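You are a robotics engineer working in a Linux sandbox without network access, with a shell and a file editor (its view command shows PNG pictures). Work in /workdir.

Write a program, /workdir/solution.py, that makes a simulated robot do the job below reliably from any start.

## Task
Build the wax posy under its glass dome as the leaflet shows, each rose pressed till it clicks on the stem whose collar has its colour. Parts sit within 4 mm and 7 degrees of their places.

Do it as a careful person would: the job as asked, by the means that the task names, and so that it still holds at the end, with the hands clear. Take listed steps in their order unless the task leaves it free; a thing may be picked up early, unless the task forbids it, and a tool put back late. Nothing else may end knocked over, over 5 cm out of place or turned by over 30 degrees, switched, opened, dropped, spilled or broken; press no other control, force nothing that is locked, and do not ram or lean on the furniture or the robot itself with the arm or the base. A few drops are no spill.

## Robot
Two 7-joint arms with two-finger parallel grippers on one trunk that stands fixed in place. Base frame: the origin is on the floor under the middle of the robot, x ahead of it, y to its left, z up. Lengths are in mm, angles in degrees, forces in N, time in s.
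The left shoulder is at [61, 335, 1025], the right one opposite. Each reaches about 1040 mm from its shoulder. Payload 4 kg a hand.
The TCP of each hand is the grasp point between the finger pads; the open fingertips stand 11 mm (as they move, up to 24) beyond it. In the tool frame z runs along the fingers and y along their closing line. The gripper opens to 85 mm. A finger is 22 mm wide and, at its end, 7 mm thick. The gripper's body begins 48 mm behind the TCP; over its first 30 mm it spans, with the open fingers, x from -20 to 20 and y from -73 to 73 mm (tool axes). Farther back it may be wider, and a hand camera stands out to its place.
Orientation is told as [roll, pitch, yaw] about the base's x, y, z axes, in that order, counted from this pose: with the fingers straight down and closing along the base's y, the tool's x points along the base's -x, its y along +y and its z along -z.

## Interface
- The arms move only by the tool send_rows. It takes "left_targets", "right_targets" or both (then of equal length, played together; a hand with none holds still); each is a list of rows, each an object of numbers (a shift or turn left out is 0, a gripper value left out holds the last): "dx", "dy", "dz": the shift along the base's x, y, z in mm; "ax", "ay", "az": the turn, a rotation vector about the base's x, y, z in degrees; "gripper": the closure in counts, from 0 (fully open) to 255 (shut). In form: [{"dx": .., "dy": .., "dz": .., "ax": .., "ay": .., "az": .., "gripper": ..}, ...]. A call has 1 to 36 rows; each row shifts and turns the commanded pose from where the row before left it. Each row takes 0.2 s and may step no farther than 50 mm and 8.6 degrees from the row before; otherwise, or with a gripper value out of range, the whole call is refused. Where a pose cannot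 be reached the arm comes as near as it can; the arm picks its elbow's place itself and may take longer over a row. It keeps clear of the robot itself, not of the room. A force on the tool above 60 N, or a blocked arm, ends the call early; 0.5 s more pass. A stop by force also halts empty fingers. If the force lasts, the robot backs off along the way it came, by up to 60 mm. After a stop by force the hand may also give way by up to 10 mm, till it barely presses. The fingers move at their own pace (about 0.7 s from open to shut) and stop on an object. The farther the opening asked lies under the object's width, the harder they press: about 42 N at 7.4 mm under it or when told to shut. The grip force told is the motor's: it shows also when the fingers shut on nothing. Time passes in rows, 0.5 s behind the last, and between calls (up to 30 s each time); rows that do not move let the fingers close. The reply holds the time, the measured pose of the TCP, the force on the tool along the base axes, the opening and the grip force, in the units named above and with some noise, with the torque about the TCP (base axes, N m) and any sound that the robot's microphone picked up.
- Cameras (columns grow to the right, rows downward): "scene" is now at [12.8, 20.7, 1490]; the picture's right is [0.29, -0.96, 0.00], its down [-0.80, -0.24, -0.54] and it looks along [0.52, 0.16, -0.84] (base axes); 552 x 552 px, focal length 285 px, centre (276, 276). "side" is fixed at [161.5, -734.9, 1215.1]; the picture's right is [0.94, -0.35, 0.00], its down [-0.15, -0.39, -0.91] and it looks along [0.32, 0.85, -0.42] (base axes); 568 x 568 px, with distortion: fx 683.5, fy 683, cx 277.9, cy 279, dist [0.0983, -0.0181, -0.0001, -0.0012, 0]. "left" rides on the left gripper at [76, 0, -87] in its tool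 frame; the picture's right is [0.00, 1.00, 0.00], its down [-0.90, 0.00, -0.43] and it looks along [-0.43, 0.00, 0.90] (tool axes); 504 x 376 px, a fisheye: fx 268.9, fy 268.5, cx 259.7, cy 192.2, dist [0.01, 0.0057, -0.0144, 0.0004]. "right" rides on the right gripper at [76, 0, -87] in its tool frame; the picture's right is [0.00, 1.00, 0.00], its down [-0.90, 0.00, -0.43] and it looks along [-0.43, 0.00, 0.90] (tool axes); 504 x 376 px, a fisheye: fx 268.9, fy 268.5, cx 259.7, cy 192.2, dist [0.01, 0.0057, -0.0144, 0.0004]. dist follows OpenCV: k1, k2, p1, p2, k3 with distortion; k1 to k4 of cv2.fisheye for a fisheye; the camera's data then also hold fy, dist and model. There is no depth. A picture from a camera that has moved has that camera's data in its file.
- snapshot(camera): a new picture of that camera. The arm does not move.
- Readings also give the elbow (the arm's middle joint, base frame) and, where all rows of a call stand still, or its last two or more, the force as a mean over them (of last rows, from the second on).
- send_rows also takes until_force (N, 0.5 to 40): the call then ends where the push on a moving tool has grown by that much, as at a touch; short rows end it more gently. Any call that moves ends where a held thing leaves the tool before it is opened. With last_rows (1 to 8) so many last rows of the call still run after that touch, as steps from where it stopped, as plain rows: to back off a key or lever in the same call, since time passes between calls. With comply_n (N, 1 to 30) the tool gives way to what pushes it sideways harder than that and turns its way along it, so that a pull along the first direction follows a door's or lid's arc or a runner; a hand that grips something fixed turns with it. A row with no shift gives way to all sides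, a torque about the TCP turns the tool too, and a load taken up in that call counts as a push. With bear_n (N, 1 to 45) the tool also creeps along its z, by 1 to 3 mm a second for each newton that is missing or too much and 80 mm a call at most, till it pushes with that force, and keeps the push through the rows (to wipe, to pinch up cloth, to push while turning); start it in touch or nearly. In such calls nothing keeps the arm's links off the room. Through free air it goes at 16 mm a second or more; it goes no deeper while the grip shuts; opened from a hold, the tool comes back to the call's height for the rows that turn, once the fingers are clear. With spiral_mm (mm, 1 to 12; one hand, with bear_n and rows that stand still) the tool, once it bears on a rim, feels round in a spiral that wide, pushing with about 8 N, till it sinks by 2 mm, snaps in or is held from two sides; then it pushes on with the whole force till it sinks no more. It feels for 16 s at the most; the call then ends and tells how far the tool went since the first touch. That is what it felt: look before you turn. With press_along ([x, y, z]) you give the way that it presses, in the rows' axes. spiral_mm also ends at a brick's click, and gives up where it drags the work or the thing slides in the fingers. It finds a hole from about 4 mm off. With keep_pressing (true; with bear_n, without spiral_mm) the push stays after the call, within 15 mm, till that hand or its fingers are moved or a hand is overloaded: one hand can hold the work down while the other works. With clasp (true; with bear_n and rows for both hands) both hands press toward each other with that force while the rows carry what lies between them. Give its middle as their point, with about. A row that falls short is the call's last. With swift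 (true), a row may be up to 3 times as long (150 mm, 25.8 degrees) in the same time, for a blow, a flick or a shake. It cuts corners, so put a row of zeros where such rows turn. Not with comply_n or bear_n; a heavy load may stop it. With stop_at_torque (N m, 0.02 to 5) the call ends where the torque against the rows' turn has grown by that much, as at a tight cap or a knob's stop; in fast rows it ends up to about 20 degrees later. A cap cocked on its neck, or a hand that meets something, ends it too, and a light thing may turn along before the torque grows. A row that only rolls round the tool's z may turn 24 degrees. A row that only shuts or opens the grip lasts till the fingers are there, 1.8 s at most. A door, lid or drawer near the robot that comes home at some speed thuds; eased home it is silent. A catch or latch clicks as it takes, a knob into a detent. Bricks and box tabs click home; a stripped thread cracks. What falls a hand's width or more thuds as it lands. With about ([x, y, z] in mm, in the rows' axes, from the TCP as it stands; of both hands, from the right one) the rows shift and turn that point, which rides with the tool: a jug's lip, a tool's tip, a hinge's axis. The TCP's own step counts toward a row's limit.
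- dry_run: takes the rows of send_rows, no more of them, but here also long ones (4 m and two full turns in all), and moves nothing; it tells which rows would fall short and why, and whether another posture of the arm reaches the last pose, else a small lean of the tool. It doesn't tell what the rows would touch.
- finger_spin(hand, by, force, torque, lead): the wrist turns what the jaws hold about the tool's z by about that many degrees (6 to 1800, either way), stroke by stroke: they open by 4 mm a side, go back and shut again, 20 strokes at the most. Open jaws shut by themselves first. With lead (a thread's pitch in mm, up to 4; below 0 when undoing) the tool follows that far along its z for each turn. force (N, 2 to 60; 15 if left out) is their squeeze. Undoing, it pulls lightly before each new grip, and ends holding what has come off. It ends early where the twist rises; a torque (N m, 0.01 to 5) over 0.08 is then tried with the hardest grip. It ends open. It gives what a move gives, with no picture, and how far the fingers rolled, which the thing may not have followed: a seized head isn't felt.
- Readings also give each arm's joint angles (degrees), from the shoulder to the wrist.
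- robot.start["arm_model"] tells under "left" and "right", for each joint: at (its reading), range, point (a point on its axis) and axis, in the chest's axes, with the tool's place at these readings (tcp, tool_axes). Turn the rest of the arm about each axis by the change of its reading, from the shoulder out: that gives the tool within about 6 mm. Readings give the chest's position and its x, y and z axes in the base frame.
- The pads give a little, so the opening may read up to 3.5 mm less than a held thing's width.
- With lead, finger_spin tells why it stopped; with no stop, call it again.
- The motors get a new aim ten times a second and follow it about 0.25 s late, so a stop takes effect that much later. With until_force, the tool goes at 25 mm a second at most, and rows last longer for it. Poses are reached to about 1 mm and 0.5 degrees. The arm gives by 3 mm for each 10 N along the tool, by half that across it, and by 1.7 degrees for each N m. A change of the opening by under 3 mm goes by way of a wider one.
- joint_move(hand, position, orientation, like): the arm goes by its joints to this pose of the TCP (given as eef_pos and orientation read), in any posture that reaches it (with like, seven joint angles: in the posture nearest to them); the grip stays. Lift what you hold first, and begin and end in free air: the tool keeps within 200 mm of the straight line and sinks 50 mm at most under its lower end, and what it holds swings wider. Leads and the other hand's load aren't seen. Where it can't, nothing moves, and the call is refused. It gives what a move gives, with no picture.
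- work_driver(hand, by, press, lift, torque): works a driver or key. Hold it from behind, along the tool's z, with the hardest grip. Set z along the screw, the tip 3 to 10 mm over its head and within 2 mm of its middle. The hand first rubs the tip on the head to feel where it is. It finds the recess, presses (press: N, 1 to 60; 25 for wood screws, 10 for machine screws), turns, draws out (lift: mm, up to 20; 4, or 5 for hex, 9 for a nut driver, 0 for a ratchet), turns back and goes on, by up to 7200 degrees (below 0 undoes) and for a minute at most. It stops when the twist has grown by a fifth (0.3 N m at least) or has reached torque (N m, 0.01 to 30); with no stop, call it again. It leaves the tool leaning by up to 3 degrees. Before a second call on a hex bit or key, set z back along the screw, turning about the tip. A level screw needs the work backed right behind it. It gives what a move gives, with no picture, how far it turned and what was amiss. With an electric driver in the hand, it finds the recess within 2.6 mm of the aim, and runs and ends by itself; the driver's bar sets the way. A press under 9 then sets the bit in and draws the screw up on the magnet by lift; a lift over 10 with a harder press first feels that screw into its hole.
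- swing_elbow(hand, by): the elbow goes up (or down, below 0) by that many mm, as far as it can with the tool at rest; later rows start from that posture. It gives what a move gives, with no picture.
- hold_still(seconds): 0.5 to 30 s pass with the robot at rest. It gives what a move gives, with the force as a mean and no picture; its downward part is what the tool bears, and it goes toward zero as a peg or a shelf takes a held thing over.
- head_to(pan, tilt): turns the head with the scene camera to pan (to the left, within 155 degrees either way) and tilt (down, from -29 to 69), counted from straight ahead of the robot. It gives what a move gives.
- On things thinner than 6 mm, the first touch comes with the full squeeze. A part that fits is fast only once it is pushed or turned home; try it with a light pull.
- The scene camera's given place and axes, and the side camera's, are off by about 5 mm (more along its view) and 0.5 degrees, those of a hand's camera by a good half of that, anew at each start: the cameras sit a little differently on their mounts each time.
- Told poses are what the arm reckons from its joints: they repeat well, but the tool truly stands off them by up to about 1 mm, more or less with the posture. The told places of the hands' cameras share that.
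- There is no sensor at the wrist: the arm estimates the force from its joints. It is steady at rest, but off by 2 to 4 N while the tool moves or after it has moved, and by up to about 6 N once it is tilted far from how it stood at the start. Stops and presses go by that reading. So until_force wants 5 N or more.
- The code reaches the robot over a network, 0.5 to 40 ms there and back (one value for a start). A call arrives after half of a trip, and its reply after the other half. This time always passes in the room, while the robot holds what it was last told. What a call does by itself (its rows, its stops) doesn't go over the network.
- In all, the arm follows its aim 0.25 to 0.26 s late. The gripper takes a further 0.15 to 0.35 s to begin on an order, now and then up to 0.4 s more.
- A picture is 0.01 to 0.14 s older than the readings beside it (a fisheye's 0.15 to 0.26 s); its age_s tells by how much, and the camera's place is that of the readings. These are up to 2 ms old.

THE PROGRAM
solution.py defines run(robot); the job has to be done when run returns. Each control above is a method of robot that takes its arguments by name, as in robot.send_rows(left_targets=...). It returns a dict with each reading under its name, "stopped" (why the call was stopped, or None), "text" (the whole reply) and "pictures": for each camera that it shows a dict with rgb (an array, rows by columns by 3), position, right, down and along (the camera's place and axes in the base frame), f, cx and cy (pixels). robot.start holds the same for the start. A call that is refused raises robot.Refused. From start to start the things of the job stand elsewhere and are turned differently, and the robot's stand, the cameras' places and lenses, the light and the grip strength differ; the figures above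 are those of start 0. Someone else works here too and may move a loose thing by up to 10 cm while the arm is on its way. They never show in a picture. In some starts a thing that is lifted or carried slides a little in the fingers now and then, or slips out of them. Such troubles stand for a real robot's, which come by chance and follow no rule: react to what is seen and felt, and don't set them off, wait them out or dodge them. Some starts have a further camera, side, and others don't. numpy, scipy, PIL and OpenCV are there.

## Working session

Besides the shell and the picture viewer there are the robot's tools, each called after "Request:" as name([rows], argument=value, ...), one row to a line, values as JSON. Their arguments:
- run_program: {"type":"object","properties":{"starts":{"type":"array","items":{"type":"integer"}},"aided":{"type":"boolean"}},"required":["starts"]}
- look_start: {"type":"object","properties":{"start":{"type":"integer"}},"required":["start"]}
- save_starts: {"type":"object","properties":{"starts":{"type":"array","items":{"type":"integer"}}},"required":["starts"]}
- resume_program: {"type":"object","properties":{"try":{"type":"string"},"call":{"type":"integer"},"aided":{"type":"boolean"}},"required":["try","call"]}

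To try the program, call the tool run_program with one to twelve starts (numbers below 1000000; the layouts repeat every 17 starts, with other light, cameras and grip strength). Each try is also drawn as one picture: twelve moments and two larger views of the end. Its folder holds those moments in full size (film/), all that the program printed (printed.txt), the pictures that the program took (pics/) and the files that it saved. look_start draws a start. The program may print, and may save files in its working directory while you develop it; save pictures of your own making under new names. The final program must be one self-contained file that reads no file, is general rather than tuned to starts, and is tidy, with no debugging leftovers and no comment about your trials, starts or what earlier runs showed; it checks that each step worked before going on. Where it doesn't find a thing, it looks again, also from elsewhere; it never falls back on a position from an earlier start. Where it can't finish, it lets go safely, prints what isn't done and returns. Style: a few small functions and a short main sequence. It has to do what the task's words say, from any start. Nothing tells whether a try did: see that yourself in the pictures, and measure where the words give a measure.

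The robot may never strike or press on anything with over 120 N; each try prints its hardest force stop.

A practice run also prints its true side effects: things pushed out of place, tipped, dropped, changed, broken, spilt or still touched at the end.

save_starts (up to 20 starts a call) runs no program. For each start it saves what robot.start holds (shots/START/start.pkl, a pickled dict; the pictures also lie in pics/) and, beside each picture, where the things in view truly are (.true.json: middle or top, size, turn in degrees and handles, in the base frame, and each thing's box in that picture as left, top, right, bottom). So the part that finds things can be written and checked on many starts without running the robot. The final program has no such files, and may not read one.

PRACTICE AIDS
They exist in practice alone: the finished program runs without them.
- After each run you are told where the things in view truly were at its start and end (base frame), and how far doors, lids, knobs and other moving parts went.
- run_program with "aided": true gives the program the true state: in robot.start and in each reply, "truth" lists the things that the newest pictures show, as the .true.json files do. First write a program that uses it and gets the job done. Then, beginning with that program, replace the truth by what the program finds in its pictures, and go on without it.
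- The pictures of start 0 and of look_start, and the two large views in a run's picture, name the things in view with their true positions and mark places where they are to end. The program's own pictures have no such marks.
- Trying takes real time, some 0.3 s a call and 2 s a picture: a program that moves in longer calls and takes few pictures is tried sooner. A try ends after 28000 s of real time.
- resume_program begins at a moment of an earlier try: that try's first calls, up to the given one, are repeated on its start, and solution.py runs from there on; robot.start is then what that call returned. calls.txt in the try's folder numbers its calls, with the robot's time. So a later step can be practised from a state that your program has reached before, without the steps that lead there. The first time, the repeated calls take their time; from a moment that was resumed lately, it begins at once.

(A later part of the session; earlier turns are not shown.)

```bash
cd /workdir; ls; ls src dev runs; cat src/10_geometry.py src/30_arm.py dev/survey_run.py
```

```text
dev
pics
runs
shots
solution.py
src
start0
truth.txt
dev:
base.py
col.py
geo.py
layouts.py
mont.py
show.py
survey_run.py
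t1.py
t2.py

runs:
002_start1
003_start1
004_start1
005_start1
006_start1
007_start1
007_start18
007_start35
008_start1
008_start18
008_start35
008_start52
008_start69
008_start86
009_start1
009_start35
009_start52
010_start1
010_start35
010_start52
011_start0
011_start1
011_start2
011_start3
011_start4
011_start5
011_start6
011_start7
011_start8

src:
10_geometry.py
30_arm.py
"""Builds the wax posy: holder, leaves, stems, roses and dome, in the leaflet's order.

Lengths are in mm, angles in degrees, poses are 4x4 matrices in the base frame.
"""
import cv2
import numpy as np
from scipy.spatial.transform import Rotation

# ---------------------------------------------------------------- geometry

UP = np.array([0., 0., 1.])
FINGERS_DOWN = np.diag([-1., 1., -1.])


def rot(x=0., y=0., z=0.):
    return cv2.Rodrigues(np.radians([x, y, z]))[0]


def rotvec(R):
    return Rotation.from_matrix(R).as_rotvec(degrees=True)


def pose(R=np.eye(3), p=(0, 0, 0)):
    T = np.eye(4)
    T[:3, :3], T[:3, 3] = R, p
    return T


def inverse(T):
    return pose(T[:3, :3].T, -T[:3, :3].T @ T[:3, 3])


def moved(T, shift):
    return pose(T[:3, :3], T[:3, 3] + shift)


def apply(T, points):
    return np.asarray(points, float) @ T[:3, :3].T + T[:3, 3]


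def unit(v):
    return v / (np.linalg.norm(v, axis=-1, keepdims=True) + 1e-12)


def angle(a, b):
    return np.degrees(np.arccos(np.clip(unit(a) @ unit(b), -1, 1)))


def heading(v):
    return np.degrees(np.arctan2(v[1], v[0]))


def toward(degrees):
    return np.array([np.cos(np.radians(degrees)), np.sin(np.radians(degrees)), 0.])


def wrap(degrees, period=360):
    return (degrees + period / 2) % period - period / 2


def swing(a, b):
    """The shortest rotation that takes direction a to direction b."""
    axis = np.cross(a, b)
    return rot(*(unit(axis) if np.linalg.norm(axis) > 1e-9 else np.array([1., 0, 0])) * angle(a, b))


def hand_turn(yaw, pitch=0.):
    """Orientation of a hand; a positive pitch leans it away from its camera."""
    return rot(z=yaw) @ rot(y=pitch) @ FINGERS_DOWN


# ---------------------------------------------------------------- arms

class Arm:
    """One arm. A hand's course is [x, y, z, yaw, lean x, lean y], with the yaw unwrapped as the wrist turns."""

    def __init__(self, robot, side):
        self.robot, self.side = robot, side
        self.sign = 1 if side == 'left' else -1
        self.shoulder = np.array([61., 335. * self.sign, 1025.])
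        self.mount = np.eye(4)
        self.held = None
        self.heard = ''
        self.read(robot.start)
        roll = robot.start[side + '_joint angles'][6]
        self.yaw = heading(self.wrist(self.pose) - self.shoulder) + self.sign * (180 - roll)

    def read(self, reply):
        turn = Rotation.from_euler('xyz', reply[self.side + '_orientation'], degrees=True).as_matrix()
        self.pose = pose(turn @ FINGERS_DOWN, reply[self.side + '_eef_pos'])
        self.opening = reply[self.side + '_opening']
        self.force = np.array(reply[self.side + '_ft_force'])
        self.heard += str(reply.get('heard', ''))
        self.reply = reply

    @staticmethod
    def wrist(T):
        return T[:3, 3] - 310 * T[:3, 2]

    def course(self, T, near=None):
        lean = swing(UP, -T[:3, 2])
        yaw = heading((lean.T @ T[:3, :3] @ FINGERS_DOWN)[:, 0])
        if near is None:
            near = heading(self.wrist(T) - self.shoulder) + self.sign * 180
        return np.r_[T[:3, 3], near + wrap(yaw - near), rotvec(lean)[:2]]

    @staticmethod
    def pose_of(course):
        return pose(rot(*course[4:]) @ rot(z=course[3]) @ FINGERS_DOWN, course[:3])

    def between(self, a, b, step=40., turn=8.):
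        count = int(np.ceil(max(1e-6, np.linalg.norm(b[:3] - a[:3]) / step, np.linalg.norm(b[3:] - a[3:]) / turn)))
        return [self.pose_of(a + (b - a) * i / count) for i in range(1, count + 1)]

    @staticmethod
    def rows(start, poses):
        rows = []
        for a, b in zip([start] + poses, poses):
            change = np.r_[b[:3, 3] - a[:3, 3], rotvec(b[:3, :3] @ a[:3, :3].T)]
            rows.append(dict(zip(('dx', 'dy', 'dz', 'ax', 'ay', 'az'), map(float, change))))
        return rows

    def send(self, rows, **options):
        for i in range(0, len(rows), 36):
            self.read(self.robot.send_rows(**{self.side + '_targets': rows[i:i + 36]}, **options))
            if self.reply['stopped']:
                return False
        return True

    def go(self, *targets, step=40., settle=0):
        """Moves through the poses on straight lines; tells whether the hand arrived."""
        here, poses = self.course(self.pose, self.yaw), []
        for target in targets:
            there = self.course(target, here[3] if angle(target[:3, 0], self.pose_of(here)[:3, 0]) < 10 else None)
            poses += self.between(here, there, step) + [target]
            here = there
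        free = self.send(self.rows(self.pose, poses[:-1] + [targets[-1]] * settle))
        self.yaw = here[3]
        return free and np.linalg.norm(self.pose[:3, 3] - targets[-1][:3, 3]) < 4

    def grip(self, opening):
        self.send([{'gripper': float(np.clip(255 * (1 - opening / 85), 0, 255))}])


import pickle
def run(robot):
    LOG=[]
    arms={s:Arm(robot,s) for s in ('left','right')}
    def snap(A,tag):
        r=robot.snapshot(camera=A.side); LOG.append(dict(tag=tag,cam=A.side,pic=r['pictures'][A.side],pose=A.pose,opening=A.opening,truth=r.get('truth'),joints=A.reply[A.side+'_joint angles']))
    est=[]
    for s,A in arms.items():
        p=robot.start['pictures'][s]; LOG.append(dict(tag='start',cam=s,pic=p,pose=A.pose,opening=A.opening,truth=robot.start.get('truth')))
    p=robot.start['pictures']['left']
    im=cv2.GaussianBlur(p['rgb'].astype(np.float32),(0,0),0.8)+4; lg=np.log(im); a=lg[...,0]-lg[...,1]; b=lg[...,2]-lg[...,1]
    m=(b-a>np.percentile((b-a)[im[...,1]>60],90))&(im[...,1]>60); n=lg-np.log(np.median(im[m],0))
    a=n[...,0]-n[...,1]; b=n[...,2]-n[...,1]; h=np.degrees(np.arctan2(b,a)); m=(h>-46)&(h<-22)&(np.hypot(a,b)>0.3)&(n[...,1]<-0.3); m[260:]=0
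    d=cv2.distanceTransform(cv2.morphologyEx(m.astype(np.uint8),cv2.MORPH_CLOSE,np.ones((3,3))),cv2.DIST_L2,5); v,u=np.unravel_index(d.argmax(),d.shape)
    x=np.array([u-p['cx'],v-p['cy']])/p['f']; t=np.linalg.norm(x); ray=np.c_[p['right'],p['down'],p['along']]@np.r_[x/t*np.sin(t),np.cos(t)]
    base=p['position']+ray*(758-p['position'][2])/ray[2]; print('base',base.round())
    base[:2]=np.clip(base[:2],[400,-60],[610,110])
    def park(A):
        A.go(moved(A.pose,[0,0,max(0,1030-A.pose[2,3])]),pose(hand_turn(A.sign*90),[330,A.sign*470,1050])); A.read(robot.swing_elbow(hand=A.side,by=300))
    park(arms['left'])
    for s,ys in (('right',(-300,-150,0)),('left',(130,300))):
        A=arms[s]
        if s=='right': park(A)
        for i,y in enumerate(ys):
            for j,(dx,pitch) in enumerate(((-70,0),(-50,-20))[::1 if i%2==0 else -1]):
                P=base+[dx,y+(j*50-25)*(1 if s=='right' else -1)*(-1 if s=='left' else 1),0]; P[2]=1000
                T=pose(hand_turn(0,pitch),P); az=heading(A.wrist(T)-A.shoulder)
                yaw=max(0,az+25) if s=='left' else min(0,az-25)
                A.grip((85,60,40,25,10,0)[(2*i+j)%6])
                ok=A.go(pose(hand_turn(yaw,pitch),P),settle=3); snap(A,'survey')
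                if not ok: print('short',s,P.round(),A.pose[:3,3].round(),A.reply[s+'_joint angles'])
        park(A)
    pickle.dump(LOG,open('log.pkl','wb'))
```

```bash
cd /workdir; cat dev/geo.py; cat dev/show.py; cat dev/layouts.py; cat dev/col.py; cat dev/mont.py
```

```text
import numpy as np, cv2, pickle
from scipy.spatial.transform import Rotation as Rot
from scipy.optimize import least_squares
def rv(w): return Rot.from_rotvec(w, degrees=True).as_matrix()
class Cam:
    def __init__(s, pic, corr=np.zeros(6)):
        s.pic=pic; s.rgb=pic['rgb']
        A=np.c_[pic['right'],pic['down'],pic['along']]; u,_,vt=np.linalg.svd(A); A=u@vt
        s.A0=A; s.p0=np.array(pic['position'],float)
        s.f=np.array([pic['f'],pic.get('fy',pic['f'])]); s.c=np.array([pic['cx'],pic['cy']]); s.k=np.array(pic.get('dist',[0]*4)); s.fish=pic.get('model')=='fisheye'
        s.set(corr)
    def set(s,corr):
        s.A=s.A0@rv(corr[3:6]); s.p=s.p0+s.A0@corr[:3]
    def proj(s,P):
        X=(np.asarray(P,float)-s.p)@s.A
        if not s.fish: return X[...,:2]/X[...,2:]*s.f+s.c
        r=np.hypot(X[...,0],X[...,1])+1e-12; t=np.arctan2(r,X[...,2]); t2=t*t
        td=t*(1+t2*(s.k[0]+t2*(s.k[1]+t2*(s.k[2]+t2*s.k[3]))))
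        return X[...,:2]*(td/r)[...,None]*s.f+s.c
    def ray(s,uv):
        x=(np.asarray(uv,float)-s.c)/s.f
        if not s.fish:
            d=np.concatenate([x,np.ones_like(x[...,:1])],-1); d/=np.linalg.norm(d,axis=-1,keepdims=True); return d@s.A.T
        td=np.linalg.norm(x,axis=-1)+1e-12; t=td.copy()
        for _ in range(6):
            t2=t*t; t=td/(1+t2*(s.k[0]+t2*(s.k[1]+t2*(s.k[2]+t2*s.k[3]))))
        d=np.concatenate([x*(np.sin(t)/td)[...,None],np.cos(t)[...,None]],-1)
        return d@s.A.T
    def onz(s,uv,z):
        d=s.ray(uv); return s.p+d*((z-s.p[2])/d[...,2])[...,None]
def tri(cams,uvs):
    M=np.zeros((3,3)); b=np.zeros(3)
    for c,uv in zip(cams,uvs):
        d=c.ray(uv); Q=np.eye(3)-np.outer(d,d); M+=Q; b+=Q@c.p
    return np.linalg.solve(M,b)
def ortho(cam,centre,half,res,z=None,ax=None):
    n=int(2*half/res); g=(np.arange(n)-(n-1)/2)*res
    u,v=ax if ax is not None else (np.array([0,-1.,0]),np.array([-1.,0,0]))
    P=np.array(centre,float)+g[None,:,None]*u+g[:,None,None]*v
    uv=cam.proj(P).astype(np.float32)
    return cv2.remap(cam.rgb,uv[...,0],uv[...,1],cv2.INTER_CUBIC)
def ba(pics, verbose=True, intr=False):
    cams=[Cam(p) for p in pics]
    sift=cv2.SIFT_create(contrastThreshold=0.02)
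    F=[]
    for c in cams:
        g=cv2.cvtColor(c.rgb,cv2.COLOR_RGB2GRAY)
        g=cv2.resize(g,None,fx=2,fy=2,interpolation=cv2.INTER_CUBIC)
        k,d=sift.detectAndCompute(g,None); F.append(((np.array([x.pt for x in k])-0.25+0.5)/2-0.5,d))
    M=[]
    bf=cv2.BFMatcher()
    for i in range(len(cams)):
        for j in range(i):
            if np.linalg.norm(cams[i].p-cams[j].p)<20: continue
            for m,n in bf.knnMatch(F[i][1],F[j][1],k=2):
                if m.distance<0.7*n.distance:
                    a,b=F[i][0][m.queryIdx],F[j][0][m.trainIdx]
                    if np.linalg.norm(a-b)>4: M.append((i,j,*a,*b))
    M=np.array(M); I=M[:,0].astype(int); J=M[:,1].astype(int)
    def res(x):
        for c in cams:
            c.set(x[:6])
            if intr: c.f=np.array([c.pic['f'],c.pic['fy']])*(1+x[6]/1000); c.c=np.array([c.pic['cx'],c.pic['cy']])+x[7:9]
        da=np.zeros((len(M),3)); db=da.copy(); P=np.array([c.p for c in cams])
        for k,c in enumerate(cams):
            da[I==k]=c.ray(M[I==k,2:4]); db[J==k]=c.ray(M[J==k,4:6])
        b=P[I]-P[J]; b/=np.linalg.norm(b,axis=1,keepdims=True)
        na=np.cross(b,da); nb=np.cross(b,db)
        return 269*np.sum(na*db,1)/np.sqrt((na**2).sum(1)+(nb**2).sum(1))
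    x=np.zeros(9 if intr else 6)
    for fs in (3,1,0.4): 
        s=least_squares(res,x,loss='cauchy',f_scale=fs); x=s.x
    r=res(x); ok=abs(r)<1.5
    if verbose:
        C=np.linalg.inv(s.jac.T@s.jac)*r[ok].var()
        print('matches',len(M),'inl',ok.sum(),'rms',r[ok].std().round(3),'mad',np.median(abs(r)).round(3),'x',x.round(2),'sd',np.sqrt(np.diag(C)).round(2))
    return x
def grid(img,res,step=10,col=(255,255,0)):
    img=np.ascontiguousarray(img); n=img.shape[0]; c=(n-1)/2; o=img.copy()
    k=int(c*res/step)
    for i in range(-k,k+1):
        x=int(round(c+i*step/res))
        cv2.line(o,(x,0),(x,n),col,1); cv2.line(o,(0,x),(n,x),col,1)
    img=cv2.addWeighted(img,0.75,o,0.25,0)
    for i in range(-k,k+1):
        x=int(round(c+i*step/res))
        cv2.putText(img,str(i*step),(x-8,12),0,0.35,(255,0,0)); cv2.putText(img,str(i*step),(0,x+3),0,0.35,(255,0,0))
    return img
def save(ims,cols=3,name='/workdir/pics/a.png'):
    h=max(i.shape[0] for i in ims); w=max(i.shape[1] for i in ims); rows=(len(ims)+cols-1)//cols
    W=np.zeros((rows*h,cols*w,3),np.uint8)
    for k,i in enumerate(ims):
        if i.ndim==2: i=np.dstack([i]*3)
        W[k//cols*h:k//cols*h+i.shape[0],k%cols*w:k%cols*w+i.shape[1]]=np.clip(i,0,255)
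    cv2.imwrite(name,W[...,::-1])
def gam(i,g=0.6): return (255*(i/255.)**g).astype(np.uint8)
def scatter(sets,xr,yr,size=900,step=0.5):
    im=np.full((size,size,3),255,np.uint8)
    X=lambda x:((np.asarray(x)-xr[0])/(xr[1]-xr[0])*size).astype(int); Y=lambda y:((yr[1]-np.asarray(y))/(yr[1]-yr[0])*size).astype(int)
    for g in np.arange(-10,10,step):
        cv2.line(im,(int(X(g)),0),(int(X(g)),size),(220,220,220)); cv2.line(im,(0,int(Y(g))),(size,int(Y(g))),(220,220,220))
        cv2.putText(im,f'{g:.2f}',(int(X(g)),size-5),0,0.4,(0,0,0)); cv2.putText(im,f'{g:.2f}',(2,int(Y(g))),0,0.4,(0,0,0))
    for x,y,c in sets:
        for u,v in zip(X(x),Y(y)): cv2.circle(im,(int(u),int(v)),1,c,-1)
    return im
import sys; sys.path.insert(0,'/workdir/dev')
from geo import *
L=pickle.load(open(sys.argv[1]+'/log.pkl','rb'))
tags=sys.argv[2].split(',')
sc=float(sys.argv[4]) if len(sys.argv)>4 else 1
ims=[]
for i,l in enumerate(L):
    if l['tag'] in tags or str(i) in tags or tags==['all']:
        im=np.ascontiguousarray(l['pic']['rgb'][::-1,::-1]); im=cv2.resize(im,None,fx=sc,fy=sc,interpolation=cv2.INTER_CUBIC)
        cv2.putText(im,f"{i} {l['tag']}",(5,15),0,0.5,(255,255,0)); ims.append(im)
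save(ims,int(sys.argv[3]) if len(sys.argv)>3 else 4)
import re,numpy as np
def load():
    L={}
    for ln in open('/workdir/truth.txt'):
        if ln.startswith('=='): cur=L.setdefault(int(ln.split()[2]),[]); continue
        m=re.match(r'\s+(.*?) (\[.*?\]) (\[.*?\]) (\S+) (\S+) (\[.*\])',ln)
        if m: cur.append(dict(name=m[1],c=np.array(eval(m[2])),size=eval(m[3]),yaw=float(m[4]),tilt=float(m[5])))
    return L
import sys,json,glob; sys.path.insert(0,'/workdir/dev')
from geo import *; from layouts import load
L=load(); D={}; tabs=[]
for s in range(17):
    st=pickle.load(open(f'shots/{s}/start.pkl','rb'))
    for cam in ('left','right'):
        c=Cam(st['pictures'][cam]); im=cv2.GaussianBlur(c.rgb.astype(np.float32),(0,0),0.8)+4
        lg=np.log(im); a=lg[...,0]-lg[...,1]; b=lg[...,2]-lg[...,1]
        m=(b-a>np.percentile((b-a)[im[...,1]>60],80))&(im[...,1]>60)
        t=np.median(im[m],0); tabs.append(t); print(s,cam,t.round(),np.log(t/t[1]).round(2)[[0,2]],end=' | ')
        n=lg-np.log(t)
        def add(k,P):
            uv=np.round(c.proj(P)).astype(int); ok=(uv[:,0]>20)&(uv[:,0]<484)&(uv[:,1]>5)&(uv[:,1]<225)
            D.setdefault(k,[]).append(n[uv[ok,1],uv[ok,0]])
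        rng=np.random.default_rng(0)
        def disc(r0,r1,k=60):
            r=np.sqrt(rng.uniform(r0*r0,r1*r1,k)); an=rng.uniform(0,6.28,k); return np.c_[r*np.cos(an),r*np.sin(an),0*r]
        D.setdefault('table',[]).append(n[m][::400])
        for T in L[s]:
            nm=T['name']
            if 'wax rose' in nm and T['tilt']==0: add(nm[:5],T['c']+[0,0,10]+disc(0,13))
            if 'wax leaf' in nm: add('leaf',T['c']+[0,0,4]+disc(0,4,30))
            if 'holder' in nm: add('holder',T['c']-[0,0,10]+disc(0,38))
            if 'walnut' in nm: add('base',T['c']+[0,0,5]+disc(0,62,150))
            if 'rose rest' in nm: add('wood',T['c']+disc(0,40))
            if 'dome' in nm: add('gold',T['c']+[0,0,85]+disc(0,6,30))
    print()

cols=dict(table=(0,0,255),pink=(255,105,180),red=(220,0,0),white=(130,130,130),yello=(230,220,0),leaf=(0,255,0),holder=(0,90,0),base=(110,50,20),wood=(210,180,140),gold=(255,140,0))
A=[];B=[]
for k,v in D.items():
    v=np.concatenate(v); c=cols[[q for q in cols if k.startswith(q)][0]]
    A.append((v[:,0]-v[:,1],v[:,2]-v[:,1],c)); B.append((v[:,0]-v[:,2],v[:,1],c))
    print(k,len(v),np.percentile(v[:,0]-v[:,1],[5,50,95]).round(2),np.percentile(v[:,2]-v[:,1],[5,50,95]).round(2),np.percentile(v[:,1],[5,50,95]).round(2))
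save([scatter(A,(-0.6,2.4),(-2.4,0.6)),scatter(B,(-0.5,3),(-3,0.7))],2)
import sys, glob
from PIL import Image, ImageDraw
def mont(fs, out, cols=3, sc=1.27, rot=True):
    w,h=int(504*sc),int(376*sc)
    rows=(len(fs)+cols-1)//cols
    W=Image.new('RGB',(cols*w,rows*h))
    for k,f in enumerate(fs):
        im=Image.open(f).convert('RGB')
        if rot and im.size==(504,376): im=im.rotate(180)
        im=im.resize((w,h),Image.BICUBIC) if im.size==(504,376) else im.resize((h,h),Image.BICUBIC)
        ImageDraw.Draw(im).text((5,5),f.split('/')[-1],fill=(255,255,0))
        W.paste(im,(k%cols*w,k//cols*h))
    W.save(out)
if __name__=='__main__':
    fs=sorted(glob.glob(sys.argv[1]))
    a,b=int(sys.argv[2]),int(sys.argv[3])
    print(len(fs))
    mont(fs[a:b],'/workdir/pics/a.png',cols=int(sys.argv[4]) if len(sys.argv)>4 else 3, sc=float(sys.argv[5]) if len(sys.argv)>5 else 1.27)
```

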